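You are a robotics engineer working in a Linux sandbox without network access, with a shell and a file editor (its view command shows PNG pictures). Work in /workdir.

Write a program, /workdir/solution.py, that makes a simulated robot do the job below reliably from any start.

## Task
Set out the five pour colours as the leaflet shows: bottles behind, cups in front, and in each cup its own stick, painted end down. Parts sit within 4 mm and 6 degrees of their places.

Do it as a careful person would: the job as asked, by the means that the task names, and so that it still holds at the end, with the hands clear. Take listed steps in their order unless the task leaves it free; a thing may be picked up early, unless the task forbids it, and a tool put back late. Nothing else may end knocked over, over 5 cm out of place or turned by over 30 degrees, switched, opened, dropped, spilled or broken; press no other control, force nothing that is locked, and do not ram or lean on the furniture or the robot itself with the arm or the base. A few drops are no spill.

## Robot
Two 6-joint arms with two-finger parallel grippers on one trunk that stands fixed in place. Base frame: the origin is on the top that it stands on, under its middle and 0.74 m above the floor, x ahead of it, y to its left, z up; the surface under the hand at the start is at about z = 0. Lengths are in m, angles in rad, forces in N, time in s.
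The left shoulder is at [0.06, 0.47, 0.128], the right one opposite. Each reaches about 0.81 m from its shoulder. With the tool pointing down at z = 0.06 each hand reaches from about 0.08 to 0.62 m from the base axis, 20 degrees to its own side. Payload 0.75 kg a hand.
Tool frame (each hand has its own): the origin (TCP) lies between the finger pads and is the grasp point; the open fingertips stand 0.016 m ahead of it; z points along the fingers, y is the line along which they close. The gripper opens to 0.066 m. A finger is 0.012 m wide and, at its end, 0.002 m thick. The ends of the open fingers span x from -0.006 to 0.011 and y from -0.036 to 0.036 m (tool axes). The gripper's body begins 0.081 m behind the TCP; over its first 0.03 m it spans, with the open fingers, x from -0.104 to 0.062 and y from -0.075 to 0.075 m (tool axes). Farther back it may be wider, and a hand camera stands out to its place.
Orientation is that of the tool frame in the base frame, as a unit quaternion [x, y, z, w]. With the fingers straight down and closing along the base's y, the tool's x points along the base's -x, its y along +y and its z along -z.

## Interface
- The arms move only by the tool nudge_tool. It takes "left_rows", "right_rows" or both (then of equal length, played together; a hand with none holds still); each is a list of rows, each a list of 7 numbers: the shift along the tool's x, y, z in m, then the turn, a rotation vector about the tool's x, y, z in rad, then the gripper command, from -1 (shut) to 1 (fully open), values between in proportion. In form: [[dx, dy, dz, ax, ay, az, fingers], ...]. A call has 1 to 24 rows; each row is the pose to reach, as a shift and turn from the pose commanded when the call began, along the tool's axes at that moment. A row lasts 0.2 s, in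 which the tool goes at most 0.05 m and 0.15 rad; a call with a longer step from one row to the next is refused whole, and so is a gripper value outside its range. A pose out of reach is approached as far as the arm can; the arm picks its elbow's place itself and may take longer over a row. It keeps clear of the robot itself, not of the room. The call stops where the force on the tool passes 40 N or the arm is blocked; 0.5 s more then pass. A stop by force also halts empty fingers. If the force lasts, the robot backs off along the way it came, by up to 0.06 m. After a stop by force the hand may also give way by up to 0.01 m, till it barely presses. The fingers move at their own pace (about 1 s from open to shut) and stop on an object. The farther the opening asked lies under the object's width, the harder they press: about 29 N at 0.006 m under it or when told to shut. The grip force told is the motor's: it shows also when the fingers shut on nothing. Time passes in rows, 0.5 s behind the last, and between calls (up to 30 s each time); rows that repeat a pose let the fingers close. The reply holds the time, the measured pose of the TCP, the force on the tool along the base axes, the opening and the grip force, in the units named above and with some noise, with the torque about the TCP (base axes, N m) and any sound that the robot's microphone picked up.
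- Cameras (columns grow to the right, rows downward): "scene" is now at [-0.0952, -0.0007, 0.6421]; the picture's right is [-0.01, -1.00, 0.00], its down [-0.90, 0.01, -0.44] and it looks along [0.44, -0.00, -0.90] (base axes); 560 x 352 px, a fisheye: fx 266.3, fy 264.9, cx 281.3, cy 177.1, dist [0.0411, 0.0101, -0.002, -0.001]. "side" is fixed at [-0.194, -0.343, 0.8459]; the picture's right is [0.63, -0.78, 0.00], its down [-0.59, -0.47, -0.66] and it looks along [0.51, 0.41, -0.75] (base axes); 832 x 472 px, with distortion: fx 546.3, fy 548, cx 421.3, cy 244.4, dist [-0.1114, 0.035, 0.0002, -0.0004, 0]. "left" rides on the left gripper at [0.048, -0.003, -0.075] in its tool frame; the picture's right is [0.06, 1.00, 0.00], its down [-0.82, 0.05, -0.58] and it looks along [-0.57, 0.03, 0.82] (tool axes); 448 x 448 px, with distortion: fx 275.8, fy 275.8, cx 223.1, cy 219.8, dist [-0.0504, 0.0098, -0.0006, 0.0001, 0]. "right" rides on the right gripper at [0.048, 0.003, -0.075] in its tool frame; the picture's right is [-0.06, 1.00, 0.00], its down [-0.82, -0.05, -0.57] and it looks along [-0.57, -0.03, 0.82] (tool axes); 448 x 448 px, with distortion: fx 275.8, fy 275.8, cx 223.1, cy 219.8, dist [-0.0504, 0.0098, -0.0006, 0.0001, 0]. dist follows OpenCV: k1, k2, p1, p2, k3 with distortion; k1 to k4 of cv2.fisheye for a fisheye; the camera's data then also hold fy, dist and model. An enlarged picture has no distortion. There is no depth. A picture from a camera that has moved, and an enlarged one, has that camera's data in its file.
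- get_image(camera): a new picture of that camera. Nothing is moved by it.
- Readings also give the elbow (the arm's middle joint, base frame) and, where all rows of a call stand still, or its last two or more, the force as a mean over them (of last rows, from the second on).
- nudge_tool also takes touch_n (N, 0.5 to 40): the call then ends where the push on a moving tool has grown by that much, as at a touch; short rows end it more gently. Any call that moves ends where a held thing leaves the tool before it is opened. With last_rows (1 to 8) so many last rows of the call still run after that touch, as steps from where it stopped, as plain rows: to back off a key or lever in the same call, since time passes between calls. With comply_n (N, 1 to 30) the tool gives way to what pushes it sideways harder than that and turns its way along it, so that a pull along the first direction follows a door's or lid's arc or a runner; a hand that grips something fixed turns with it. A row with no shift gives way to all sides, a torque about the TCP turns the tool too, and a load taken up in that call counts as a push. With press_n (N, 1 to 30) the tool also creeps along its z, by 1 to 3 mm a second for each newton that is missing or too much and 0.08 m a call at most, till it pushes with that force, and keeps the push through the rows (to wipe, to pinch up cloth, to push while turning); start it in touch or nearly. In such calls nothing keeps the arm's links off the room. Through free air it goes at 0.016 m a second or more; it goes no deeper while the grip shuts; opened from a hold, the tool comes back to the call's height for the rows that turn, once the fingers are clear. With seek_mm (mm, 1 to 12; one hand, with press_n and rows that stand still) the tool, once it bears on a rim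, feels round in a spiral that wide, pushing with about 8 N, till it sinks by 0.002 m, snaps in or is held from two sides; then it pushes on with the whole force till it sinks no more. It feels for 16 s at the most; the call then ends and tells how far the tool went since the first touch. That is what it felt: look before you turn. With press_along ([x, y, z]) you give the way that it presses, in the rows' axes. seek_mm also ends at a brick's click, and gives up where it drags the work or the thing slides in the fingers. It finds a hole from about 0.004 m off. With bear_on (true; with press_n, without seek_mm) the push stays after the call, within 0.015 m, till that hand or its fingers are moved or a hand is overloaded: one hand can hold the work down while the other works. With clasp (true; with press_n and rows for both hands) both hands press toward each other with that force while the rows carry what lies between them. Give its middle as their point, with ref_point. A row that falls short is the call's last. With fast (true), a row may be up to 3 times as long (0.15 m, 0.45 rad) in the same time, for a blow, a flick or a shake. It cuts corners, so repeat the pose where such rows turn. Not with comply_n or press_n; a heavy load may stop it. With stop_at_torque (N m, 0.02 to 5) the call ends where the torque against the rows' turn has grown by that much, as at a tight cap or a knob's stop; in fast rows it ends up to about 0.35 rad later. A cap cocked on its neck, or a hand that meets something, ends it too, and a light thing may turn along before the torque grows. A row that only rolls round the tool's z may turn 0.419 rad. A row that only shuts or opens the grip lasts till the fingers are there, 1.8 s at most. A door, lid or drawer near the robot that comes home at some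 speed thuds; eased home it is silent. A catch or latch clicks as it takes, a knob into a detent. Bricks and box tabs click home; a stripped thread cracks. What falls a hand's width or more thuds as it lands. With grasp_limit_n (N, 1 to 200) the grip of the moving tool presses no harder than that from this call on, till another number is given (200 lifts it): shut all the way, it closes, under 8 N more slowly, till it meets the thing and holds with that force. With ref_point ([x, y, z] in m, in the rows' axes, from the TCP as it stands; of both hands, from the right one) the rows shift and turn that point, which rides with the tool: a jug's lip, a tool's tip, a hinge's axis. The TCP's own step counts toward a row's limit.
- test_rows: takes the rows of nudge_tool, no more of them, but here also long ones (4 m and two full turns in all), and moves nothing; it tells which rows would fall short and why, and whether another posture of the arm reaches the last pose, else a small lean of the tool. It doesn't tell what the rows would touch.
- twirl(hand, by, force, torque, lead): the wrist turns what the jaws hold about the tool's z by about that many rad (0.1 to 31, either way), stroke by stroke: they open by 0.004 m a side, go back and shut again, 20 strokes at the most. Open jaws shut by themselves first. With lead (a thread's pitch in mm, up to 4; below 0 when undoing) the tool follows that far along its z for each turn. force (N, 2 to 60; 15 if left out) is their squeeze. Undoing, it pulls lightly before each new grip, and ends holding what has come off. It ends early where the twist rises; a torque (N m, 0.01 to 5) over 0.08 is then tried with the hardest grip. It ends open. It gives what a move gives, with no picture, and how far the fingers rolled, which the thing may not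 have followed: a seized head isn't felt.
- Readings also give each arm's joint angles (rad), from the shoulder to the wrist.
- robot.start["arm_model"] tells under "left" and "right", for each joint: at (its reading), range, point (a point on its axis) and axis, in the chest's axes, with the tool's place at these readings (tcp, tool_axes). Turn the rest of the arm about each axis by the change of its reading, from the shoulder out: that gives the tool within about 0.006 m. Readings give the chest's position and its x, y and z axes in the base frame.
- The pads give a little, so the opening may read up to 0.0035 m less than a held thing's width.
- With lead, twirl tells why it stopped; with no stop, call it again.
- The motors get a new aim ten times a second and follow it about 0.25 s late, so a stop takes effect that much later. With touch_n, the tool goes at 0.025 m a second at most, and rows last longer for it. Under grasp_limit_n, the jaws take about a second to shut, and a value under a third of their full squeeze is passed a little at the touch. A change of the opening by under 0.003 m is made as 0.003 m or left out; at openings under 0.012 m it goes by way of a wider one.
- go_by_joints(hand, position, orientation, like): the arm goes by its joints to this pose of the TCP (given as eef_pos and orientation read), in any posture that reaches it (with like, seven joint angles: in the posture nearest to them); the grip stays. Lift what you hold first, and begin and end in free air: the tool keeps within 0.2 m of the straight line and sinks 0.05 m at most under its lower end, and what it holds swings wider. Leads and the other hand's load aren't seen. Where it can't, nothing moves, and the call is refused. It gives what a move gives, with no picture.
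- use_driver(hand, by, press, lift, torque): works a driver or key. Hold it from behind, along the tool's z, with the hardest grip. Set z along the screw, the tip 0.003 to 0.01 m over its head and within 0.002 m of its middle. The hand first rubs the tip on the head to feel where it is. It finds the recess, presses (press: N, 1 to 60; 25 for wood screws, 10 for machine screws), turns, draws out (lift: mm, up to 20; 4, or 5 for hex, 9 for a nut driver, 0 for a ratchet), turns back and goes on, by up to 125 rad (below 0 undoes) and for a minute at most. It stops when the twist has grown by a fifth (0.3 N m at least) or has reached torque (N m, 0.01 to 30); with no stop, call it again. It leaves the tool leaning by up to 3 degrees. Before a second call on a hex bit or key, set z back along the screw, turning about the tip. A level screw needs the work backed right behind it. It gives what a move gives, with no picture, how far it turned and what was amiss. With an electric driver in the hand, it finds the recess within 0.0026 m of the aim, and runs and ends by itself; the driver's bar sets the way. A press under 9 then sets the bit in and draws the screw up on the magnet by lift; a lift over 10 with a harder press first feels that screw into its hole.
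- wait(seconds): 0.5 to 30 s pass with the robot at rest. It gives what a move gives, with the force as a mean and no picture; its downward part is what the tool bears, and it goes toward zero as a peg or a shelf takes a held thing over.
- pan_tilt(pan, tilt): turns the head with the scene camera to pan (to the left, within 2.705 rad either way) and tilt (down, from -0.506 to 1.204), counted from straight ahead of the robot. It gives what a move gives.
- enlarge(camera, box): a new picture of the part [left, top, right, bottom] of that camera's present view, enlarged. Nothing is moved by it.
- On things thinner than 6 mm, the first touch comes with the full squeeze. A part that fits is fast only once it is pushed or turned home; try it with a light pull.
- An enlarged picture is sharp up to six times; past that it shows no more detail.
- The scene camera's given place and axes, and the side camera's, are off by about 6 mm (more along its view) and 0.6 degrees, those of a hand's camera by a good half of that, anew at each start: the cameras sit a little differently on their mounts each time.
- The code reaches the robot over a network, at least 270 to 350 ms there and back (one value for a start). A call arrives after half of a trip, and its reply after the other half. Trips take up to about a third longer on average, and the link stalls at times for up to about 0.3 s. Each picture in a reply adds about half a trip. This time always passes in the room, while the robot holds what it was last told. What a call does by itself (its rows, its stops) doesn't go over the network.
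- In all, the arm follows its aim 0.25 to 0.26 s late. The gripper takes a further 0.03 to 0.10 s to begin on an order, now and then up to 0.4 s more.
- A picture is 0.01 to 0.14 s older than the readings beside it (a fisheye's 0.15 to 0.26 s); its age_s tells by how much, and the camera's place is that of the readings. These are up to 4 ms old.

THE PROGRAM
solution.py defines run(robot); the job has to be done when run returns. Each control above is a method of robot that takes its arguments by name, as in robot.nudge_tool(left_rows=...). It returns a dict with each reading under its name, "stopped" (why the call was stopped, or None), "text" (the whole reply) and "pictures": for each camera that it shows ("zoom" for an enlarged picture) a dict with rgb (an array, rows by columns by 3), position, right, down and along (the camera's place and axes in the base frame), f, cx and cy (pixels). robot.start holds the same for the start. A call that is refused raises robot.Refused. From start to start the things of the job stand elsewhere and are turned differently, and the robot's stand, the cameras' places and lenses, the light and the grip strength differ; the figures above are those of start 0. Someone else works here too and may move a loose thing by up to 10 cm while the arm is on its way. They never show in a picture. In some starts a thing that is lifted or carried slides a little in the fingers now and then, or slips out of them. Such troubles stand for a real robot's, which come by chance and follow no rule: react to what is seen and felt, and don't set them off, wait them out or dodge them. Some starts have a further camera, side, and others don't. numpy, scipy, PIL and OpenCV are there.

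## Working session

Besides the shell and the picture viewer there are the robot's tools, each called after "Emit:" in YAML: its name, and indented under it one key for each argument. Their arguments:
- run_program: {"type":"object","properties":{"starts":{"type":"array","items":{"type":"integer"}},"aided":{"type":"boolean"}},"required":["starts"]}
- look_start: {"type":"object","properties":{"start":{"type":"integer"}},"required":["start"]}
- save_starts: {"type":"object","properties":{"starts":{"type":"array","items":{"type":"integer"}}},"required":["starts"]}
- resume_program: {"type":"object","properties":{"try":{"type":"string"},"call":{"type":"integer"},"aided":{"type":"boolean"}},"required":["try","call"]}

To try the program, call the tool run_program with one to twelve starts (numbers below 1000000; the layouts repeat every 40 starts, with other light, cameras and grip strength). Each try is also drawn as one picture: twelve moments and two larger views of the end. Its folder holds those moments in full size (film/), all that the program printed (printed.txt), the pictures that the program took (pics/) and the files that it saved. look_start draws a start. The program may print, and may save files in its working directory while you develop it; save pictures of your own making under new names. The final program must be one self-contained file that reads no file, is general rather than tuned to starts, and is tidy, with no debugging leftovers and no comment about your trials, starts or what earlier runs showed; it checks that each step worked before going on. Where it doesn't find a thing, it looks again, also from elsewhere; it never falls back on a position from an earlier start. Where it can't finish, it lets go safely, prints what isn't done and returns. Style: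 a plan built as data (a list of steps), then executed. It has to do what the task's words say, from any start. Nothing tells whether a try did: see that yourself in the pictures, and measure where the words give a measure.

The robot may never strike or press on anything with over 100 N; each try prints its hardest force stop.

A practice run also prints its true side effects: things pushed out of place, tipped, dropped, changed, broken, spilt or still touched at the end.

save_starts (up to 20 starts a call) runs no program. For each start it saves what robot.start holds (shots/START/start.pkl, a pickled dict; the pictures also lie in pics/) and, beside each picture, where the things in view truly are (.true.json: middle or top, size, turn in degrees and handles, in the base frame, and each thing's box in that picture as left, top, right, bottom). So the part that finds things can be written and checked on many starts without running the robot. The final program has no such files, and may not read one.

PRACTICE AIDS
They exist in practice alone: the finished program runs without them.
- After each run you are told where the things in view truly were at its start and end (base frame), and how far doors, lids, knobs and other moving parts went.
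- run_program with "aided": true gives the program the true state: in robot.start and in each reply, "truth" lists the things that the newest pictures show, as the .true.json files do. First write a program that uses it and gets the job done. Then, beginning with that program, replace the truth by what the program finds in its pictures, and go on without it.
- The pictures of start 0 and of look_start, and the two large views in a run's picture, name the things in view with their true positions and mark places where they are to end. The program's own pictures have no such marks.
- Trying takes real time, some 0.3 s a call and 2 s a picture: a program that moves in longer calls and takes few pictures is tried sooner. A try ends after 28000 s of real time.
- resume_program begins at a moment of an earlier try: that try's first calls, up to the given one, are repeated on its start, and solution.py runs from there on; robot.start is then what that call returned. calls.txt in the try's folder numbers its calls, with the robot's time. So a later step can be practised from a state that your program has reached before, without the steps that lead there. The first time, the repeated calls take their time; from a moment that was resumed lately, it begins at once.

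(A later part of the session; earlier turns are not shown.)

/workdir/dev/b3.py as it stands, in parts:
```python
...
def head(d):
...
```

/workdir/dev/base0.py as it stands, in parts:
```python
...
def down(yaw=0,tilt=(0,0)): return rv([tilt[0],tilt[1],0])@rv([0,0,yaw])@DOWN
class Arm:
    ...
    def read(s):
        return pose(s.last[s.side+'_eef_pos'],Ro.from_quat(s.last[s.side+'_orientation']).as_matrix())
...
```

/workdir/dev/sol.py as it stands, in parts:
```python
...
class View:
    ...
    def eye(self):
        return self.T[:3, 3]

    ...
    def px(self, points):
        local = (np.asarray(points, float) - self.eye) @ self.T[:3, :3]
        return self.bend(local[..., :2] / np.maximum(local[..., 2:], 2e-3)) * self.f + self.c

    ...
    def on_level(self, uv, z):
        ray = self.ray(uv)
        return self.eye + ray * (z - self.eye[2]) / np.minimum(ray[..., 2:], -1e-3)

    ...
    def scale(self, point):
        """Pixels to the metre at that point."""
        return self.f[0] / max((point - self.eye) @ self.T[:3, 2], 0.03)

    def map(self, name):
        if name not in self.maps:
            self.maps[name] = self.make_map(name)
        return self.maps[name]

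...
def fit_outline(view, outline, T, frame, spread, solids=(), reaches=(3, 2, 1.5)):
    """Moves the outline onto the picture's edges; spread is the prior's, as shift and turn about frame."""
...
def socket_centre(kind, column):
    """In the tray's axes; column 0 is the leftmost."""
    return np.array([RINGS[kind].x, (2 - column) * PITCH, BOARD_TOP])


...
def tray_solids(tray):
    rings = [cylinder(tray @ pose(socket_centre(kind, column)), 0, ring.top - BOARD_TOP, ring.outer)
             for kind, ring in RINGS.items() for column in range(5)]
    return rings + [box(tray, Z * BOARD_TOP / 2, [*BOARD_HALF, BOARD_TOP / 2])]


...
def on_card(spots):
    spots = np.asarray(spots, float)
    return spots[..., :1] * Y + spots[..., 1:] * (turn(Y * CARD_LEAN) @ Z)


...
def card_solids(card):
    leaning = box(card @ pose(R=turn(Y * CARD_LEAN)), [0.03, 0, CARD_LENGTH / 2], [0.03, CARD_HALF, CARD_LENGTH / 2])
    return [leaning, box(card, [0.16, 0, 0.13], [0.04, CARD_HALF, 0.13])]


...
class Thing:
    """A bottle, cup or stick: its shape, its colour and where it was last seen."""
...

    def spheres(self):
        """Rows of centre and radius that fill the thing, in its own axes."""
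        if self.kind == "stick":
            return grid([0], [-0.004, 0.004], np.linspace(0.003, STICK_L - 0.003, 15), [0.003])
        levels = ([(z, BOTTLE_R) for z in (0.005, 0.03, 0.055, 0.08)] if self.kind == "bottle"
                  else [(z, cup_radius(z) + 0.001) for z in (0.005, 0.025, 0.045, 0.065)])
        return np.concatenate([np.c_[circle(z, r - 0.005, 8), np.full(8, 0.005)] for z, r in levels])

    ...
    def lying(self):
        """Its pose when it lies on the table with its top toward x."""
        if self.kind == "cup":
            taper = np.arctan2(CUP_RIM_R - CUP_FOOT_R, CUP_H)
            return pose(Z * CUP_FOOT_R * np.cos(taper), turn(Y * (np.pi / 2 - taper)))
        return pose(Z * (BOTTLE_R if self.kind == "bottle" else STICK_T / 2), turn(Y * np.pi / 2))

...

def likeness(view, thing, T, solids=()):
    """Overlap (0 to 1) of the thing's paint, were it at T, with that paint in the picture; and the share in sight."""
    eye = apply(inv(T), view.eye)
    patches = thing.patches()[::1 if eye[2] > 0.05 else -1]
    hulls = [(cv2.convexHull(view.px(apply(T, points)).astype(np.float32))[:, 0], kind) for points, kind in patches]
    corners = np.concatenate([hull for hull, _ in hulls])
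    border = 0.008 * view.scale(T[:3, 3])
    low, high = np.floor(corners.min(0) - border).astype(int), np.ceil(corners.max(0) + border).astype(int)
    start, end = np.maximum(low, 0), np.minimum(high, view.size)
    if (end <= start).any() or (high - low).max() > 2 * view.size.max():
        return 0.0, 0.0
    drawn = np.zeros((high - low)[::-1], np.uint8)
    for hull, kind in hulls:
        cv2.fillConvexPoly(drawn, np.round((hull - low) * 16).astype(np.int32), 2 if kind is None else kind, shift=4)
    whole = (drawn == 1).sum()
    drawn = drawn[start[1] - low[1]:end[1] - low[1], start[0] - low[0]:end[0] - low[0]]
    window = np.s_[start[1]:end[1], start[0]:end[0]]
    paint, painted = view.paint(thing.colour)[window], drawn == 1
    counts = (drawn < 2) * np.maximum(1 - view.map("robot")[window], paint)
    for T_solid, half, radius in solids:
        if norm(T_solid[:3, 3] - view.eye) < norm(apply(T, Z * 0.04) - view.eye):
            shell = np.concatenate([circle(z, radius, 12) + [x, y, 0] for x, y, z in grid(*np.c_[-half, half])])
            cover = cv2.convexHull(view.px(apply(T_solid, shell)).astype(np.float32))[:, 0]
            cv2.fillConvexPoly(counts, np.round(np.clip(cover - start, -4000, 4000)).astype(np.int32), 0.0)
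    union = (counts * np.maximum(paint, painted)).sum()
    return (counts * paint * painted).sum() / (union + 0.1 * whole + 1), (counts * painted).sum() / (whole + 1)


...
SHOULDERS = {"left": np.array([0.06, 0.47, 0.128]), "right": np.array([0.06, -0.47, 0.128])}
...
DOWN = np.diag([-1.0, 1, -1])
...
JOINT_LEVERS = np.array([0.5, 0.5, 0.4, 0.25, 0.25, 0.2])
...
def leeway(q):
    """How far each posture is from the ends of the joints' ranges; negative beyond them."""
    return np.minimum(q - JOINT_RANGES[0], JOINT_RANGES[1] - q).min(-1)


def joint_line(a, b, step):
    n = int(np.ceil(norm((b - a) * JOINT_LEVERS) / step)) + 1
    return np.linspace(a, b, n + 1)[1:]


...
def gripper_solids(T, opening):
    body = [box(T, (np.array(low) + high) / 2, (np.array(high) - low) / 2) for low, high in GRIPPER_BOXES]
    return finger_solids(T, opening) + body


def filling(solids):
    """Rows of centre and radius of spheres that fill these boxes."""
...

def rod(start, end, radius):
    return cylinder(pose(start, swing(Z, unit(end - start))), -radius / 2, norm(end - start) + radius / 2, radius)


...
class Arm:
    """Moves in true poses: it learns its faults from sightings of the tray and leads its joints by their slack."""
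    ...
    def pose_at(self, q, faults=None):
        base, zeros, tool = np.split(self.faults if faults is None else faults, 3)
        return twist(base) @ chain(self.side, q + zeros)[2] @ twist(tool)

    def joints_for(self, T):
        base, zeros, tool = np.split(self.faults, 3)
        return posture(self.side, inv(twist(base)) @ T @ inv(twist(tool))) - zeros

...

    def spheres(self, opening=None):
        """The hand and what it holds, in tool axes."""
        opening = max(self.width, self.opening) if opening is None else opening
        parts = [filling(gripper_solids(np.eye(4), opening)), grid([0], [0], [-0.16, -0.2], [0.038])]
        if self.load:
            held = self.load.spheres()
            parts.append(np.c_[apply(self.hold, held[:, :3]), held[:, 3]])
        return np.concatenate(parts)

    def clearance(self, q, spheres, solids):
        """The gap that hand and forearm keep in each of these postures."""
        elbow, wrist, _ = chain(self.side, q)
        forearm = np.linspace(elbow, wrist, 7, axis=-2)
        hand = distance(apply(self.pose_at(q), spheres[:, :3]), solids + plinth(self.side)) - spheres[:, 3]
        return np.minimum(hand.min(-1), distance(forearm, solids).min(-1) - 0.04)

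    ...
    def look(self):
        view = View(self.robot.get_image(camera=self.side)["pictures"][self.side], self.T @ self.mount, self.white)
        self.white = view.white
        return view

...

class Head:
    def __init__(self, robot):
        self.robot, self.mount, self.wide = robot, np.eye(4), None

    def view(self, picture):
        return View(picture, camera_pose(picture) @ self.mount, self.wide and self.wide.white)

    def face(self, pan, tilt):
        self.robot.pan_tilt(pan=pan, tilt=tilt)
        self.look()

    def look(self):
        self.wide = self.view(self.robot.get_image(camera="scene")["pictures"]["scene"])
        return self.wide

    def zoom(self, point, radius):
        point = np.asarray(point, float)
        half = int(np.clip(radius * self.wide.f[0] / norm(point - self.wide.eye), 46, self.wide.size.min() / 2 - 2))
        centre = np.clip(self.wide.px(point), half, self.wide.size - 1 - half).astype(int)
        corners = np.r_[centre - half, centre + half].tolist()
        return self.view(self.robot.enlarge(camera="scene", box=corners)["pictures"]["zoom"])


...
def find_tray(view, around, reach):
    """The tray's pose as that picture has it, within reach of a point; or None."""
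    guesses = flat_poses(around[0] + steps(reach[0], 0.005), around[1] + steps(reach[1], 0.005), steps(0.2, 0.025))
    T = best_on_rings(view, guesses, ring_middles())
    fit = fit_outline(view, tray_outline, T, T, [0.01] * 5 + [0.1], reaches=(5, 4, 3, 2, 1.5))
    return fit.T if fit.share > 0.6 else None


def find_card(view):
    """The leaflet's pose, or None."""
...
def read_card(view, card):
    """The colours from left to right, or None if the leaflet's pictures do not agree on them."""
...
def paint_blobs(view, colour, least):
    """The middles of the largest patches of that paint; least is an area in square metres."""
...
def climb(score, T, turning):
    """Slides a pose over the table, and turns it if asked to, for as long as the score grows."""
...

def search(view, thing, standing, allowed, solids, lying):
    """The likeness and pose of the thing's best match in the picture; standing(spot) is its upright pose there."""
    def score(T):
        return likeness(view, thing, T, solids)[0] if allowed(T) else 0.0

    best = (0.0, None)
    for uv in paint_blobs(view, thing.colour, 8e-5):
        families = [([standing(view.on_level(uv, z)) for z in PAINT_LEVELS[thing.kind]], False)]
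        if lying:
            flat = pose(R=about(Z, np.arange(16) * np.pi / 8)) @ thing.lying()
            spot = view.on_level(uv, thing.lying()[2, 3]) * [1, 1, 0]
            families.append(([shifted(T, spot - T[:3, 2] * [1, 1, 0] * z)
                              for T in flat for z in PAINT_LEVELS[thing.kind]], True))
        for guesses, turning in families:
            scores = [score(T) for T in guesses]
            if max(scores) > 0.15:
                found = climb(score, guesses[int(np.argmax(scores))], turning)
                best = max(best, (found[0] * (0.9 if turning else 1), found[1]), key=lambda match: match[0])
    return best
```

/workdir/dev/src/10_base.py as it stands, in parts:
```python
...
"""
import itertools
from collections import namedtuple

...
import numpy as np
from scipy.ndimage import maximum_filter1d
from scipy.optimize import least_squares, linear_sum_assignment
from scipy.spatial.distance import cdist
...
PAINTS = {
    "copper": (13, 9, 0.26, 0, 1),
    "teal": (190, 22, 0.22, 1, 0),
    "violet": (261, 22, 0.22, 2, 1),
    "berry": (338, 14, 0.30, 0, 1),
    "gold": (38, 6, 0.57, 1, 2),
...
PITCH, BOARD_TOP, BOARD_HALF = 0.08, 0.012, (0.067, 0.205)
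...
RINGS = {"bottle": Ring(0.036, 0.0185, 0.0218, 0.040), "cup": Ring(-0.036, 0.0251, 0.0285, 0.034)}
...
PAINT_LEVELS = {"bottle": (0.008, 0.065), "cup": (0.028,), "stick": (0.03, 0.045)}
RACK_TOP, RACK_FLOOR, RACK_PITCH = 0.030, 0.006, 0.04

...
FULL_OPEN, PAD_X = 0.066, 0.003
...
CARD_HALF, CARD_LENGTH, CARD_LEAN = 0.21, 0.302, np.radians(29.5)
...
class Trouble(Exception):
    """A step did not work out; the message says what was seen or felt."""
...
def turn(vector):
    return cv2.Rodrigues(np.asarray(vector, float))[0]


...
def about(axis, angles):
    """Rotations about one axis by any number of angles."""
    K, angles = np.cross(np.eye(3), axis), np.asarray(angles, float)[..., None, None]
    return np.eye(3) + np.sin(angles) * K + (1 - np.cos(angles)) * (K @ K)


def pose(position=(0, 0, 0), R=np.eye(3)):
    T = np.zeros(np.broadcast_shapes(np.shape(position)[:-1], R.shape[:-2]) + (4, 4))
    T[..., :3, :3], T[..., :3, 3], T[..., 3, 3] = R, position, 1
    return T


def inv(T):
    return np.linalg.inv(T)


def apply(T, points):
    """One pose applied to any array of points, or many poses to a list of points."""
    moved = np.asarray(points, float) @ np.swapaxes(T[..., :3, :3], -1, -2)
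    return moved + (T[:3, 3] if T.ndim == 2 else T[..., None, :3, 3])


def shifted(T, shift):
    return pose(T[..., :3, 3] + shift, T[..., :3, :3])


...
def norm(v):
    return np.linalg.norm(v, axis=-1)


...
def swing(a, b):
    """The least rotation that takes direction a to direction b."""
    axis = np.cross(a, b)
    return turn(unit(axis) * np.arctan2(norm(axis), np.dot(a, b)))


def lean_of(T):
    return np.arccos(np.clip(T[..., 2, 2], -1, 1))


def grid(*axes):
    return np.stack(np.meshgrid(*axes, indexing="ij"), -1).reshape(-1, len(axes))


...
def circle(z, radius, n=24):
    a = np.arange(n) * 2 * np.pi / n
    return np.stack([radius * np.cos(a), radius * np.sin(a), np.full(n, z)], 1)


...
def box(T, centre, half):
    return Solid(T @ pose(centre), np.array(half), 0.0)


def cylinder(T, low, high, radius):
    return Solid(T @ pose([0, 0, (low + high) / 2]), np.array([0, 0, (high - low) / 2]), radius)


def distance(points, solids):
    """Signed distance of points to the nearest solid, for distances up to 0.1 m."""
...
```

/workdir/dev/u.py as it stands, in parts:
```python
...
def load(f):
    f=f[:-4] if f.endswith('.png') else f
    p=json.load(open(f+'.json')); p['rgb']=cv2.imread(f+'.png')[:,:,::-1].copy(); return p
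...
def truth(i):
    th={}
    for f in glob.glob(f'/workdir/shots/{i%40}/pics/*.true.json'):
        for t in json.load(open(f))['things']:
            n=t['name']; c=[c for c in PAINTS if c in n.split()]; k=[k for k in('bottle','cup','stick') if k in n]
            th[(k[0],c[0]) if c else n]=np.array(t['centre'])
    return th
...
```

View /workdir/dev/m.png

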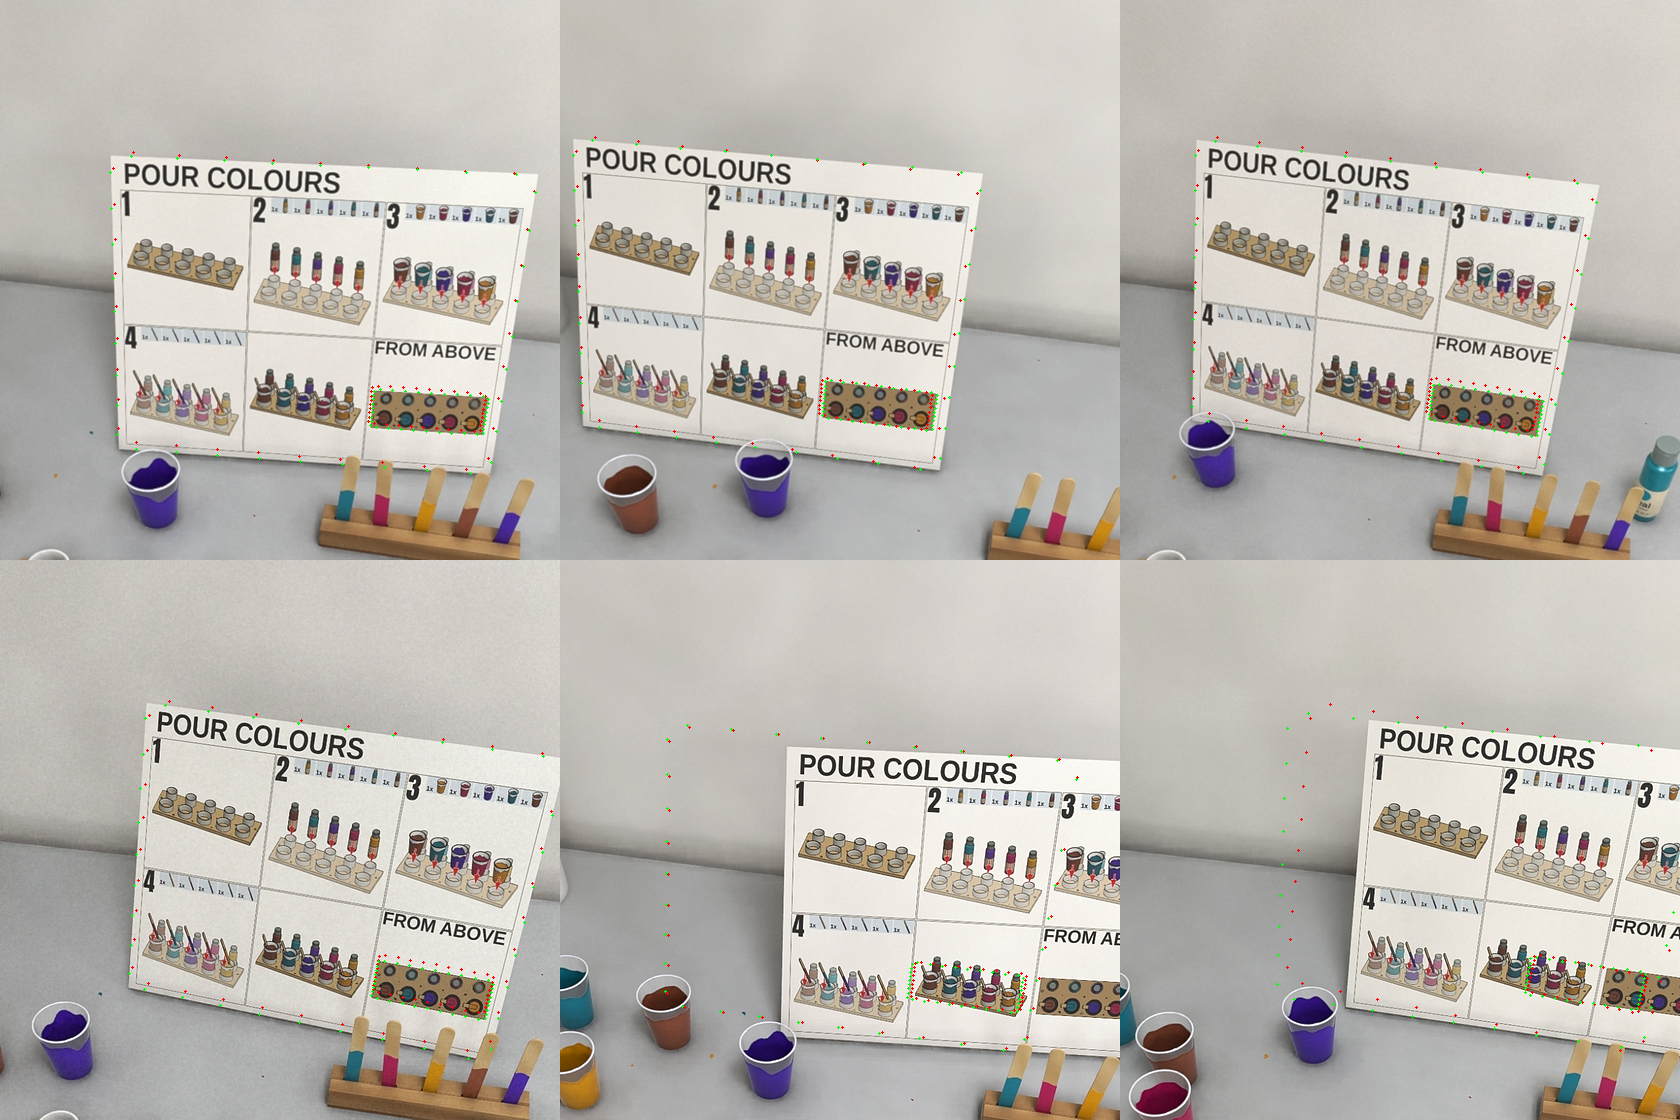

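```bash
cd /workdir/dev; python3 - <<'E'
p='/workdir/dev/src/30_shapes.py'; s=open(p).read()
s=s.replace("return spots[..., :1] * Y + spots[..., 1:] * (turn(Y * CARD_LEAN) @ Z)","return 0.004 * Z + spots[..., :1] * Y + spots[..., 1:] * (turn(Y * CARD_LEAN) @ Z)")
a=s.index('def likeness(')
s=s[:a]+'''def uncovered(view, solids, point):
    """Marks the pixels in which neither the robot nor one of these solids stands before that point."""
    mask = 1 - view.map("robot")
    for T, half, radius in solids:
        if 0.04 < (T[:3, 3] - view.eye) @ view.T[:3, 2] and norm(T[:3, 3] - view.eye) < norm(point - view.eye):
            shell = (grid(*np.c_[-half, half])[:, None] + circle(0, radius, 12)).reshape(-1, 3)
            hull = cv2.convexHull(view.px(apply(T, shell)).astype(np.float32))[:, 0]
            cv2.fillConvexPoly(mask, np.round(np.clip(hull, -4000, 4000)).astype(np.int32), 0.0)
    return mask


def likeness(view, thing, T, mask):
    """Overlap (0 to 1) of the thing's paint, were it at T, with that paint in the picture; and the share in sight."""
    patches = thing.patches()[::1 if apply(inv(T), view.eye)[2] > 0.05 else -1]
    hulls = [(cv2.convexHull(view.px(apply(T, points)).astype(np.float32))[:, 0], kind) for points, kind in patches]
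    corners = np.concatenate([hull for hull, _ in hulls])
    border = 0.008 * view.scale(T[:3, 3])
    low, high = np.floor(corners.min(0) - border).astype(int), np.ceil(corners.max(0) + border).astype(int)
    start, end = np.maximum(low, 0), np.minimum(high, view.size)
    if (end <= start).any() or (high - low).max() > 2 * view.size.max():
        return 0.0, 0.0
    drawn = np.zeros((high - low)[::-1], np.uint8)
    for hull, kind in hulls:
        cv2.fillConvexPoly(drawn, np.round((hull - low) * 16).astype(np.int32), 2 if kind is None else kind, shift=4)
    whole = (drawn == 1).sum()
    drawn = drawn[start[1] - low[1]:end[1] - low[1], start[0] - low[0]:end[0] - low[0]]
    window = np.s_[start[1]:end[1], start[0]:end[0]]
    paint, painted = view.paint(thing.colour)[window], drawn == 1
    counts = (drawn < 2) * np.maximum(mask[window], paint)
    union = (counts * np.maximum(paint, painted)).sum()
    return (counts * paint * painted).sum() / (union + 0.1 * whole + 1), (counts * painted).sum() / (whole + 1)
'''
open(p,'w').write(s)
p='/workdir/dev/src/60_finding.py'; s=open(p).read()
a=s.index('def search(')
s=s[:a]+'''class Scene:
    """What has been seen of the table, in axes in which it is level; a thing's T is None while held or lost."""

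    def __init__(self, head):
        self.head = head
        self.things = {(kind, colour): Thing(kind, colour) for kind in PAINT_LEVELS for colour in PAINTS}
        self.tray = self.rack = self.card = self.order = None

    def loose_solids(self, without=None):
        return [solid for thing in self.things.values() if thing.T is not None and thing is not without
                for solid in thing.solids()]

    def solids(self, without=None):
        solids = [box(np.eye(4), [0.3, 0, -0.5], [2, 2, 0.5]), cylinder(np.eye(4), 0, 0.8, 0.05)]
        solids += [box(np.eye(4), [WORK_DEPTH + 0.5, 0, 0], [0.5, 2, 2])] + self.loose_solids(without)
        solids += [] if self.tray is None else tray_solids(self.tray)
        solids += [] if self.card is None else card_solids(self.card)
        return solids + ([] if self.rack is None else [box(self.rack, Z * RACK_TOP / 2, [*RACK_HALF, RACK_TOP / 2])])

    def floor(self, spot):
        on_tray = (abs(apply(inv(self.tray), spot)[:2]) < BOARD_HALF).all()
        return spot * [1, 1, 0] + Z * BOARD_TOP * on_tray

    def survey(self):
        for pan, tilt in HEAD_POSES:
            self.head.face(pan, tilt)
            if self.tray is None:
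                self.level()
            if self.tray is not None:
                if self.order is None:
                    self.read_leaflet()
                self.scan([thing for thing in self.things.values() if thing.T is None])
            if self.order and all(thing.T is not None for thing in self.things.values()):
                break
        if self.order is None:
            raise Trouble("the tray or the leaflet was not found")
        feet = np.array([thing.T[:3, 3] for thing in self.things.values() if thing.kind == "stick" and thing.T is not None])
        if len(feet):
            self.rack = pose((feet.min(0) + feet.max(0)) / 2 * [1, 1, 0], self.tray[:3, :3])

    def level(self):
        """Finds the tray, and corrects the head camera's mount so that the tray lies flat on the table."""
        rough = find_tray(self.head.zoom([0.3, 0.1, 0], 0.42), (0.3, 0.1), (0.1, 0.16))
        if rough is not None:
            view = self.head.zoom(rough[:3, 3], 0.24)
            seen = find_tray(view, rough[:3, 3], (0.015, 0.015))
            if seen is not None:
                self.tray = pose(seen[:3, 3] * [1, 1, 0], swing(seen[:3, 2], Z) @ seen[:3, :3])
                self.head.mount = self.head.mount @ inv(view.T) @ self.tray @ inv(seen) @ view.T
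                self.head.look()

    def read_leaflet(self):
        card = find_card(self.head.zoom([0.62, 0.1, 0.12], 0.5))
        if card is not None:
            view = self.head.zoom(apply(card, on_card([0, CARD_LENGTH / 2])), 0.24)
            self.card = fit_outline(view, card_outline, card, card, [0.005] * 5 + [0.02], reaches=(5, 3, 2)).T
            self.order = read_card(view, self.card)

    def matches(self, view, colour, wanted, lying):
        """For each patch of that paint, the kind of thing and the pose that explain it best."""
        found = []
        for uv in paint_blobs(view, colour, 8e-5):
            spot = view.on_level(uv, 0.04)
            if not (0 < spot[0] < WORK_DEPTH and abs(spot[1]) < 0.75) or self.printed(view, uv):
                continue
            others = [solid for thing in self.things.values() if thing.T is not None and thing.colour != colour
                      for solid in thing.solids()]
            mask, best = uncovered(view, others, spot), Match(0.0, None, None)
            for thing in (self.things[kind, colour] for kind in PAINT_LEVELS):
                def score(T):
                    overlap, in_sight = likeness(view, thing, T, mask)
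                    return overlap * min(in_sight + 0.3, 1)

                if thing not in wanted:
                    if thing.T is not None and norm(view.px(apply(thing.T, Z * 0.04)) - uv) < 0.04 * view.scale(spot):
                        best = max(best, Match(score(thing.T) + 0.05, thing, thing.T), key=lambda match: match.score)
                    continue
                for guesses, flat in self.resting_poses(view, uv, thing, lying):
                    scores = [score(T) for T in guesses]
                    if max(scores) > 0.15:
                        value, T = climb(score, guesses[int(np.argmax(scores))], flat)
                        best = max(best, Match(value * (0.9 if flat else 1), thing, T), key=lambda match: match.score)
            if best.thing in wanted:
                found.append(best)
        return found

    def printed(self, view, uv):
        """Whether that pixel shows one of the leaflet's pictures."""
        if self.card is None:
            return False
        corners = on_card([(0.2, 0.035), (-0.2, 0.035), (-0.2, CARD_LENGTH), (0.2, CARD_LENGTH)])
        outline = view.px(apply(self.card, corners)).astype(np.float32)
        return cv2.pointPolygonTest(outline, tuple(map(float, uv)), False) > 0 and view.on_level(uv, 0.07)[0] > self.card[0, 3]

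    def resting_poses(self, view, uv, thing, lying):
        levels = PAINT_LEVELS[thing.kind]
        feet = [self.floor(view.on_level(uv, z + self.floor(view.on_level(uv, z))[2])) for z in levels]
        yield [pose(foot + Z * RACK_FLOOR * (thing.kind == "stick"), self.tray[:3, :3]) for foot in feet], False
        if lying:
            spot = self.floor(view.on_level(uv, thing.lying()[2, 3]))
            yield [shifted(T, spot - T[:3, 2] * [1, 1, 0] * z)
                   for T in pose(R=about(Z, np.arange(16) * np.pi / 8)) @ thing.lying() for z in levels], True

    def search(self, views, wanted, lying=False, least=0.4):
        """Gives each wanted thing the pose of its best match, if that is good enough."""
        for colour in {thing.colour for thing in wanted}:
            found = [match for view in views for match in self.matches(view, colour, wanted, lying)]
            for match in sorted(found, key=lambda match: match.score):
                if match.score > least:
                    match.thing.T = match.T

    def scan(self, wanted, lying=False):
        views = [self.head.zoom([0.33, y, 0.03], 0.29) for y in (0.45, 0.1, -0.25)]
        self.search(views, wanted, lying)
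        self.search(views, [thing for thing in wanted if thing.T is None], lying, 0.3)
'''
s=s.replace('''class Head:''','''HEAD_POSES = [(0.2, 0.92), (0.6, 0.95), (-0.3, 0.95)]
WORK_DEPTH = 0.665
Match = namedtuple("Match", "score thing T")


class Head:''')
open(p,'w').write(s)
p='/workdir/dev/src/10_base.py'; s=open(p).read()
s=s.replace("RACK_TOP, RACK_FLOOR, RACK_PITCH = 0.030, 0.006, 0.04","RACK_TOP, RACK_FLOOR, RACK_HALF = 0.030, 0.006, (0.022, 0.105)")
open(p,'w').write(s)
E
cat > src/70_planning.py <<'E'
# ---------------------------------------------------------------- planning grasps and routes

# How a kind of thing is handled: where and how slanted it may be gripped, from how far the hand closes in,
# how wide it opens to take and to leave it, how wide the thing is, and how hard it is squeezed.
Handling = namedtuple("Handling", "height tilts approach take leave width squeeze")
HANDLING = {
    "bottle": Handling(0.070, np.radians([0, 10, 20, 30, 40, 50, 60, 75]), 0.065, 0.056, 0.048, 0.033, 16),
    "cup": Handling(0.058, np.radians([0, 10, 20, 30, 45, 60]), 0.05, 0.066, 0.066, 0.055, 7),
    "stick": Handling(0.103, np.radians([0, 15, -15, 30, -30, 45, -45, 55, -55]), 0.05, 0.026, 0.03, 0.002, 20),
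}
GIVING_HEIGHT, STICK_LEAN = 0.062, np.radians(25)

# Where a thing is to stand, and the shift from there to where it hovers before it is set down.
Goal = namedtuple("Goal", "T way_in")
Choice = namedtuple("Choice", "cost arm grasp")


def cheapest(choices):
    return min(choices, key=lambda choice: choice.cost, default=Choice(np.inf, None, None))


def grasp_of(kind, height, tilt):
    """The tool's pose in the thing's axes; a positive tilt lowers the side of the hand's camera."""
    return pose(Z * height, about(Z, np.pi / 2 * (kind == "stick")) @ DOWN @ about(Y, -tilt)) @ pose(-PAD_X * X)


def spins(kind):
    """The turns about its own axis that leave a thing as it was."""
    count = 2 if kind == "stick" else 36
    return pose(R=about(Z, np.arange(count) * 2 * np.pi / count))


def lift_of(thing, T):
    """The shift that takes a thing clear of what it stands in."""
    upright = lean_of(T) < 1
    return Z * (0.04 if upright and (thing.kind == "stick" or T[2, 3] > BOARD_TOP / 2) else 0.02)


def station_costs(arm, tools, approach, way_in, opening, solids):
    """What it costs to have the hand at each of these poses, coming along its axis and leaving by way_in."""
    way = [tools @ pose(-Z * approach * share) for share in (0, 0.5, 1)] + [shifted(tools, way_in)]
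    q = arm.joints_for(np.stack(way, 1))
    room, costs = leeway(q).min(1), np.full(len(tools), np.inf)
    near = room > 0
    if near.any():
        gap = arm.clearance(q[near], hand_spheres(opening), solids).min(1)
        strain = np.maximum(0.3 - room[near], 0) + 0.1 * abs(q[near, 0, 5]) + 0.08 * abs(q[near, 0, 3])
        costs[near] = np.where(gap > 0.002, strain + 0.02 / np.clip(gap, 1e-3, 0.025) - 0.8, np.inf)
    return costs


def station(arm, kind, goal, grasp, opening, solids):
    """The best way round the thing's axis for this grasp at that goal."""
    grasps = spins(kind) @ grasp
    costs = station_costs(arm, goal.T @ grasps, HANDLING[kind].approach, goal.way_in, opening, solids)
    return Choice(costs.min(), arm, grasps[costs.argmin()])


def transfer(arms, thing, start, goal, solids, height=None):
    """The best arm and grasp to take the thing from start and, if there is a goal, leave it there."""
    how, choices = HANDLING[thing.kind], []
    for arm, tilt in itertools.product(arms, how.tilts):
        slant = 1.5 * tilt ** 2
        if slant < cheapest(choices).cost:
            grasp = grasp_of(thing.kind, height or how.height, tilt)
            choice = station(arm, thing.kind, Goal(start, lift_of(thing, start)), grasp, how.take, solids)
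            if goal and choice.cost < np.inf:
                slant += station(arm, thing.kind, goal, grasp, how.leave, solids).cost
            choices.append(choice._replace(cost=choice.cost + slant))
    return cheapest(choices)


def free_spots(thing, goal, solids):
    """Open places on the table between the arms, those in easiest reach first."""
    spots = grid(np.arange(0.11, 0.5, 0.02), np.arange(-0.2, 0.26, 0.02), [0.0])
    gap = distance(spots + 0.011 * Z, [solid for solid in solids if solid.half[2] < 0.4 or solid.radius])
    reach = cdist(spots, np.array(list(SHOULDERS.values())) * [1, 1, 0]).max(1)
    costs = reach + 2 * np.maximum(0.075 - gap, 0) + 0.1 * norm(spots - goal.T[:3, 3])
    chosen = []
    for i in np.argsort(costs):
        if gap[i] > HANDLING[thing.kind].width / 2 + 0.018 and all(norm(spots[i] - spot) > 0.035 for spot in chosen):
            chosen.append(spots[i])
    return [Goal(pose(spot), 0.02 * Z) for spot in chosen[:8]]


def meeting(giver, hold, taker, goal, solids):
    """Where the giver is to offer the stick that it has at hold, and the taker's choice of grasp there."""
    how, best = HANDLING["stick"], (Choice(np.inf, taker, None), None)
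    x, y, z, yaw, lean = grid([0.16, 0.23, 0.3], np.arange(-0.16, 0.1, 0.05), [0.06, 0.1, 0.14],
                              [-0.4, 0, 0.4, np.pi - 0.4, np.pi, np.pi + 0.4], [-0.3, 0, 0.3]).T
    places = pose(np.c_[x, y, z], about(X, lean) @ about(Z, yaw))
    giving = station_costs(giver, places @ inv(hold), how.approach, 0 * Z, how.leave, solids) + 3 * z + abs(lean) / 3
    giving[distance(places[:, :3, 3], solids) < 0.025] = np.inf
    places, giving = places[giving < np.inf], giving[giving < np.inf]
    spheres = hand_spheres(how.take)
    for tilt in how.tilts if len(places) else []:
        leaving = station(taker, "stick", goal, grasp_of("stick", how.height, tilt), how.leave, solids).cost + tilt ** 2
        for grasp in spins("stick") @ grasp_of("stick", how.height, tilt):
            gap = (distance(apply(grasp, spheres[:, :3]), gripper_solids(inv(hold), how.leave)) - spheres[:, 3]).min()
            if gap > 0.005 and leaving < best[0].cost:
                costs = giving + station_costs(taker, places @ grasp, how.approach, 0.03 * Z, how.take, solids)
                cost = costs.min() + leaving + 0.02 / min(gap, 0.025) - 0.8
                if cost < best[0].cost:
                    best = Choice(cost, taker, grasp), places[costs.argmin()]
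    return best


def route(arm, target, solids, margin):
    """Postures between which the arm can go straight by its joints to the target pose; low if it carries something."""
    ends = np.array([arm.q, arm.joints_for(target)])
    spheres, poses = arm.spheres(), arm.pose_at(ends)
    gaps = arm.clearance(ends, spheres, solids)

    def clear(a, b):
        q = joint_line(a, b, 0.015)
        allowed = (gaps - 0.002 + 0.25 * cdist(arm.pose_at(q)[:, :3, 3], poses[:, :3, 3])).min(1)
        return (arm.clearance(q, spheres, solids) >= np.minimum(allowed, margin)).all()

    sideways = np.r_[[0 * Z], circle(0, 0.06, 8), circle(0, 0.14, 8)]
    detours = np.concatenate([sideways + z * Z for z in (0, 0.025, 0.05, 0.08, 0.12, 0.18)])
    vias = [arm.joints_for(shifted(T, detours)) for T in poses]
    points = [T[:3, 3] + detours for T in poses]
    prices = [np.where((leeway(q) > 0) | (norm(detours) == 0), norm(detours), np.inf) for q in vias]
    heights = detours[:, 2, None] + detours[:, 2]
    costs = prices[0][:, None] + prices[1] + cdist(*points) * (1 + (6 if arm.load else 0) * heights)
    usable = functools.cache(lambda end, i: clear(ends[end], vias[end][i]))
    for i, j in zip(*np.unravel_index(np.argsort(costs, axis=None)[:np.isfinite(costs).sum()], costs.shape)):
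        if usable(0, i) and usable(1, j) and clear(vias[0][i], vias[1][j]):
            return [ends[0], vias[0][i], vias[1][j], ends[1]]
    raise Trouble(f"the {arm.side} arm finds no clear way")


def viewpoints(arm, tray, solids, count):
    """Tool poses, as unlike each other as may be, from which the hand's camera sees the tray."""
    column, tilt, heading, roll = grid(range(5), [0.15, 0.55], [-0.7, 0, 0.7], [-1.2, 0, 1.2]).T
    aims = apply(tray, np.outer((2 - column) * PITCH, Y))
    outward = np.arctan2(*(aims - SHOULDERS[arm.side])[:, 1::-1].T)
    R = about(Z, outward + heading) @ about(Y, -tilt) @ DOWN @ about(Z, roll)
    tools = pose(aims, R) @ pose([0.03, 0, -0.21])
    q = arm.joints_for(tools)
    good = (leeway(q) > 0.1) & (arm.clearance(q, arm.spheres(), solids) > 0.06)
    tools, q, first = tools[good], q[good], (abs(roll) + tilt + abs(heading) + norm(aims - SHOULDERS[arm.side]))[good]
    chosen = [int(first.argmin())] if good.any() else []
    while 0 < len(chosen) < min(count, len(q)):
        chosen.append(int(cdist(q * JOINT_LEVERS, q[chosen] * JOINT_LEVERS).min(1).argmax()))
    return tools[chosen]
E
python3 - <<'E'
p='/workdir/dev/src/40_kinematics.py'; s=open(p).read()
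s=s.replace('''def rod(''','''def hand_spheres(opening):
    return np.r_[filling(gripper_solids(np.eye(4), opening)), grid([0], [0], [-0.16, -0.2], [0.038])]


def rod(''')
open(p,'w').write(s)
p='/workdir/dev/src/50_arm.py'; s=open(p).read()
s=s.replace('''    def spheres(self, opening=None):
        """The hand and what it holds, in tool axes."""
        opening = max(self.width, self.opening) if opening is None else opening
        parts = [filling(gripper_solids(np.eye(4), opening)), grid([0], [0], [-0.16, -0.2], [0.038])]
''','''    def spheres(self):
        """The hand and what it holds, in tool axes."""
        parts = [hand_spheres(max(self.width, self.opening))]
''')
open(p,'w').write(s)
p='/workdir/dev/src/10_base.py'; s=open(p).read()
s=s.replace("import itertools\n","import functools\nimport itertools\n").replace("from scipy.ndimage import maximum_filter1d\n","")
open(p,'w').write(s)
E
cat > off.py <<'E'
# offline world from truth
from u import *
import sol
class FakeRobot:
    def __init__(s,i): s.start=pickle.load(open(f'/workdir/shots/{i}/start.pkl','rb'))
def world(i):
    th=truth(i); sc=Scene(None); shift=th['stick','teal'][1]-0.037
    sc.tray=pose([0.2955,0.15+shift,0]); sc.rack=pose([0.455,-0.043+shift,0]); sc.order=list(PAINTS)
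    for f in glob.glob(f'/workdir/shots/{i}/pics/*.true.json'):
        for t in json.load(open(f))['things']:
            if 'leaflet' in t['name']: sc.card=pose(np.array(t['centre'])*[1,1,0],about(Z,np.radians(t['yaw']+90)))@pose(-X*0.0965)
    if sc.card is None: sc.card=pose([0.545,0.15+shift,0])
    for k,t in sc.things.items(): t.T=pose(th[k]*[1,1,0]+Z*RACK_FLOOR*(k[0]=='stick')) if k in th else None
    r=FakeRobot(i); arms=[Arm(r,s) for s in('left','right')]
    for a in arms: a.q=a.joints_for(pose([0.25,0.52*np.sign(SHOULDERS[a.side][1]),0.28],DOWN))
    return sc,arms,shift
def goal_of(sc,kind,col):
    if kind=='stick': return Goal(sc.tray@pose(socket_centre('cup',col)+[0,-0.012,0.004],about(X,-STICK_LEAN)@about(Z,np.pi/2)),np.array([0,0.012,0.08]))
    return Goal(sc.tray@pose(socket_centre(kind,col)),Z*(RINGS[kind].top-BOARD_TOP+0.008))
def tilt(g): return round(np.degrees(np.arctan2(-g[2,0],-g[2,2])))
if __name__=='__main__':
  for i in map(int,sys.argv[1:]):
    sc,arms,shift=world(i); print('layout',i,round(shift,2),[len(viewpoints(a,sc.tray,sc.solids(),5)) for a in arms]); t0=time.time()
    for kind,cols in(('bottle',(2,3,1,4,0)),('cup',(4,3,2,1,0)),('stick',(1,2,0,4,3))):
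        o=[]
        for c in cols:
            t=sc.things[kind,sc.order[c]]; g=goal_of(sc,kind,c); S=sc.solids(t)
            if t.T is None: continue
            ch=transfer(arms,t,t.T,g,S); s='%s %s %s %.1f'%(t.colour[:3],ch.arm.side[0] if ch.cost<9e9 else '-',tilt(ch.grasp) if ch.cost<9e9 else '',ch.cost)
            if ch.cost>1.5:
                if kind=='stick':
                    a=transfer(arms[1:],t,t.T,None,S,GIVING_HEIGHT)
                    if a.cost<9e9:
                        m,P=meeting(a.arm,inv(a.grasp),arms[0],g,S); s+=' H(%d %.1f %s %.1f %s)'%(tilt(a.grasp),a.cost,tilt(m.grasp) if P is not None else '',m.cost,None if P is None else (P[:3,3]*100).round().astype(int).tolist())
                    else: s+=' H none'
                else:
                    R=[]
                    for sp in free_spots(t,g,S)[:2]:
                        a=transfer(arms,t,t.T,sp,S); b=transfer(arms,t,sp.T,g,S); R.append((a.cost+b.cost,a,b,sp))
                    c_,a,b,sp=min(R,key=lambda r:r[0]); s+=' R(%s)'%('none' if c_>9e9 else '%s%d %s%d %.1f %s'%(a.arm.side[0],tilt(a.grasp),b.arm.side[0],tilt(b.grasp),c_,(sp.T[:2,3]*100).round().astype(int).tolist()))
            o.append(s); t.T=g.T
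        print('  ',' | '.join(o))
    print('   t',round(time.time()-t0,1))
E
python3 build.py; python3 off.py 0 1 2 5 7 9
```

```text
layout 0 0.0 [5, 5]
   vio l 30 0.6 | ber r 20 0.2 | tea -  inf R(r0 l0 0.1 [13, 4]) | gol r 0 0.0 | cop l 50 1.7 R(r0 l0 0.2 [13, 4])
   gol l 0 0.3 | ber l 10 0.5 | vio l 10 0.5 | tea l 10 0.4 | cop l 10 0.5
   tea l 15 1.7 H none | vio -  inf H(0 0.4  inf None) | cop l -45 3.0 H(15 0.4  inf None) | gol l 45 3.2 H(15 0.4  inf None) | ber l -30 2.0 H(30 0.7  inf None)
   t 3.8
layout 1 0.0 [5, 5]
   vio l 30 0.7 | ber r 20 0.4 | tea -  inf R(r0 l0 0.1 [13, 4]) | gol r 0 0.0 | cop l 50 1.6 R(r0 l0 0.2 [13, 4])
   gol l 0 0.3 | ber l 10 0.5 | vio l 10 0.4 | tea l 10 0.4 | cop l 10 0.5
   tea l 15 1.7 H none | vio -  inf H(0 0.4  inf None) | cop l -45 3.0 H(15 0.4  inf None) | gol l 45 3.2 H(15 0.4  inf None) | ber l -30 2.0 H(30 0.7  inf None)
   t 3.7
layout 2 -0.1 [5, 5]
   vio r 10 0.1 | ber r 0 0.0 | tea r 30 2.0 R(r0 l0 0.0 [17, 0]) | gol r 0 0.0 | cop -  inf R(r0 l0 0.1 [13, 4])
   gol l 20 0.8 | ber l 10 0.5 | vio l 10 0.5 | tea l 10 0.5 | cop l 10 0.4
   tea l -45 2.9 H(0 0.9  inf None) | vio -  inf H(0 0.4  inf None) | cop -  inf H(0 0.4  inf None) | gol r 15 1.8 H(0 0.3  inf None) | ber -  inf H(0 0.3  inf None)
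   t 4.0
layout 5 0.0 [5, 5]
   vio l 20 0.3 | ber l 20 0.4 | tea -  inf R(r0 l0 0.1 [13, 4]) | gol r 0 0.0 | cop l 30 0.8
   gol l 0 0.3 | ber l 10 0.5 | vio l 10 0.5 | tea l 10 0.5 | cop l 10 0.5
   tea l 15 1.7 H none | vio -  inf H(0 0.4  inf None) | cop l -45 3.0 H(15 0.4  inf None) | gol l 45 3.2 H(15 0.4  inf None) | ber l -30 2.0 H(30 0.7  inf None)
   t 3.4
layout 7 -0.1 [5, 5]
   vio r 10 0.1 | ber r 0 0.1 | tea r 30 2.1 R(r0 l0 0.0 [17, 0]) | gol r 0 0.0 | cop l 40 1.1
   gol l 20 0.5 | ber l 10 0.5 | vio l 10 0.5 | tea l 10 0.5 | cop l 10 0.4
   tea l -45 2.9 H(0 0.9  inf None) | vio -  inf H(0 0.4  inf None) | cop -  inf H(0 0.4  inf None) | gol r 15 1.8 H(0 0.3  inf None) | ber -  inf H(0 0.3  inf None)
   t 3.8
layout 9 -0.1 [5, 5]
   vio r 10 0.1 | ber r 0 0.0 | tea r 30 2.0 R(r0 l0 0.0 [17, 0]) | gol r 0 0.0 | cop -  inf R(r0 l0 0.1 [13, 4])
   gol l 20 0.7 | ber l 10 0.5 | vio l 10 0.5 | tea l 10 0.5 | cop l 10 0.4
   tea l -45 2.9 H(0 0.9  inf None) | vio -  inf H(0 0.4  inf None) | cop -  inf H(0 0.4  inf None) | gol r 15 1.8 H(0 0.3  inf None) | ber -  inf H(0 0.3  inf None)
   t 4.1
```

```bash
cd /workdir/dev
cat > c1.py <<'E'
from off import *
how=HANDLING['stick']; sp=hand_spheres(how.take); print(len(sp))
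for gh in (0.062,0.05):
  print('giver height',gh)
  for gt in (0,15,30,45,55,65,75):
    G=grasp_of('stick',gh,np.radians(gt)); o=[]
    for tt in (0,15,30,45,55):
        best=[]
        for sg in(1,-1):
            best.append(max((distance(apply(g,sp[:,:3]),gripper_solids(G,how.leave))-sp[:,3]).min() for g in spins('stick')@grasp_of('stick',how.height,np.radians(tt*sg))))
        o.append('%3d/%3d'%(best[0]*1e3,best[1]*1e3))
    print(gt,o)
sc,arms,shift=world(0)
for kind in('bottle','cup'):
    for c in range(5): sc.things[kind,sc.order[c]].T=goal_of(sc,kind,c).T
for c in range(5):
    t=sc.things['stick',sc.order[c]]; S=sc.solids(t)
    print(t,'place',[round(float(station(arms[0],'stick',goal_of(sc,'stick',c),grasp_of('stick',how.height,a),how.leave,S).cost),1) for a in how.tilts])
    print('   pick L',[round(float(station(arms[0],'stick',Goal(t.T,Z*.04),grasp_of('stick',how.height,a),how.take,S).cost),1) for a in how.tilts])
    print('   pick R',[round(float(station(arms[1],'stick',Goal(t.T,Z*.04),grasp_of('stick',GIVING_HEIGHT,a),how.take,S).cost),1) for a in how.tilts])
E
python3 c1.py
```

```text
202
giver height 0.062
0 ['-22/-22', '-24/-27', '-19/-25', '-17/-17', '-16/-16']
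15 ['-31/-31', '-23/-29', '-26/-28', '-22/-28', '-19/-22']
30 ['-35/-35', '-33/-31', '-27/-34', '-26/-29', '-17/-16']
45 ['-33/-33', '-30/-35', '-22/-22', ' -3/ -3', ' -3/ -3']
55 ['-30/-30', '-26/-22', ' -5/ -4', ' -3/ -3', ' -3/ -3']
65 ['-21/-21', '-11/ -5', '  0/  0', '  0/  0', '  0/  0']
75 [' -4/ -4', '  4/  4', '  4/  4', '  4/  4', '  3/  3']
giver height 0.05
0 ['-15/-15', '-17/-17', '-14/-15', '-15/-15', '-12/-12']
15 ['-20/-20', '-21/-22', '-18/-18', '-20/-20', '-18/-20']
30 ['-31/-31', '-24/-33', '-27/-27', '-20/-24', '-10/-24']
45 ['-35/-35', '-25/-31', '-13/-27', ' -3/-11', ' -3/ -3']
55 ['-26/-26', '-16/-27', '  1/-10', '  1/  1', '  1/  1']
65 ['-20/-20', '  0/ -9', '  9/  9', '  9/  9', '  9/  9']
75 [' -7/ -7', ' 14/ 14', ' 14/ 14', ' 14/ 14', ' 15/ 15']
the copper stick place [0.9, 1.0, 1.0, 1.1, 0.9, 1.2, 0.9, 4.9, 1.1]
   pick L [inf, inf, inf, inf, inf, inf, inf, inf, inf]
   pick R [0.7, 4.0, 1.0, 2.2, 1.5, 1.9, 1.7, 1.5, 2.6]
the teal stick place [1.3, 1.3, 1.3, 1.5, 1.3, 1.6, 1.4, 1.8, 1.5]
   pick L [inf, 0.3, 0.4, 0.4, 0.5, 0.5, 0.6, 0.6, 0.6]
   pick R [inf, inf, inf, inf, inf, inf, inf, inf, inf]
the violet stick place [1.3, 1.4, 1.3, 1.6, 1.3, 1.6, 1.4, 1.8, 1.4]
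   pick L [inf, inf, inf, inf, inf, inf, inf, inf, inf]
   pick R [0.4, 0.3, 0.4, 0.4, 0.4, 0.4, 0.4, 0.5, 0.4]
the berry stick place [1.3, 1.4, 1.3, 1.5, 1.3, 1.6, 1.4, 1.7, 1.4]
   pick L [inf, inf, inf, 0.8, 0.9, 1.1, 1.2, 1.2, 1.2]
   pick R [inf, inf, 4.5, inf, inf, inf, inf, inf, inf]
the gold stick place [1.3, 1.4, 1.3, 1.4, 1.3, 1.5, 3.3, 1.6, inf]
   pick L [inf, inf, inf, inf, inf, inf, 0.9, inf, 2.5]
   pick R [inf, inf, 1.1, inf, inf, inf, inf, inf, inf]
```

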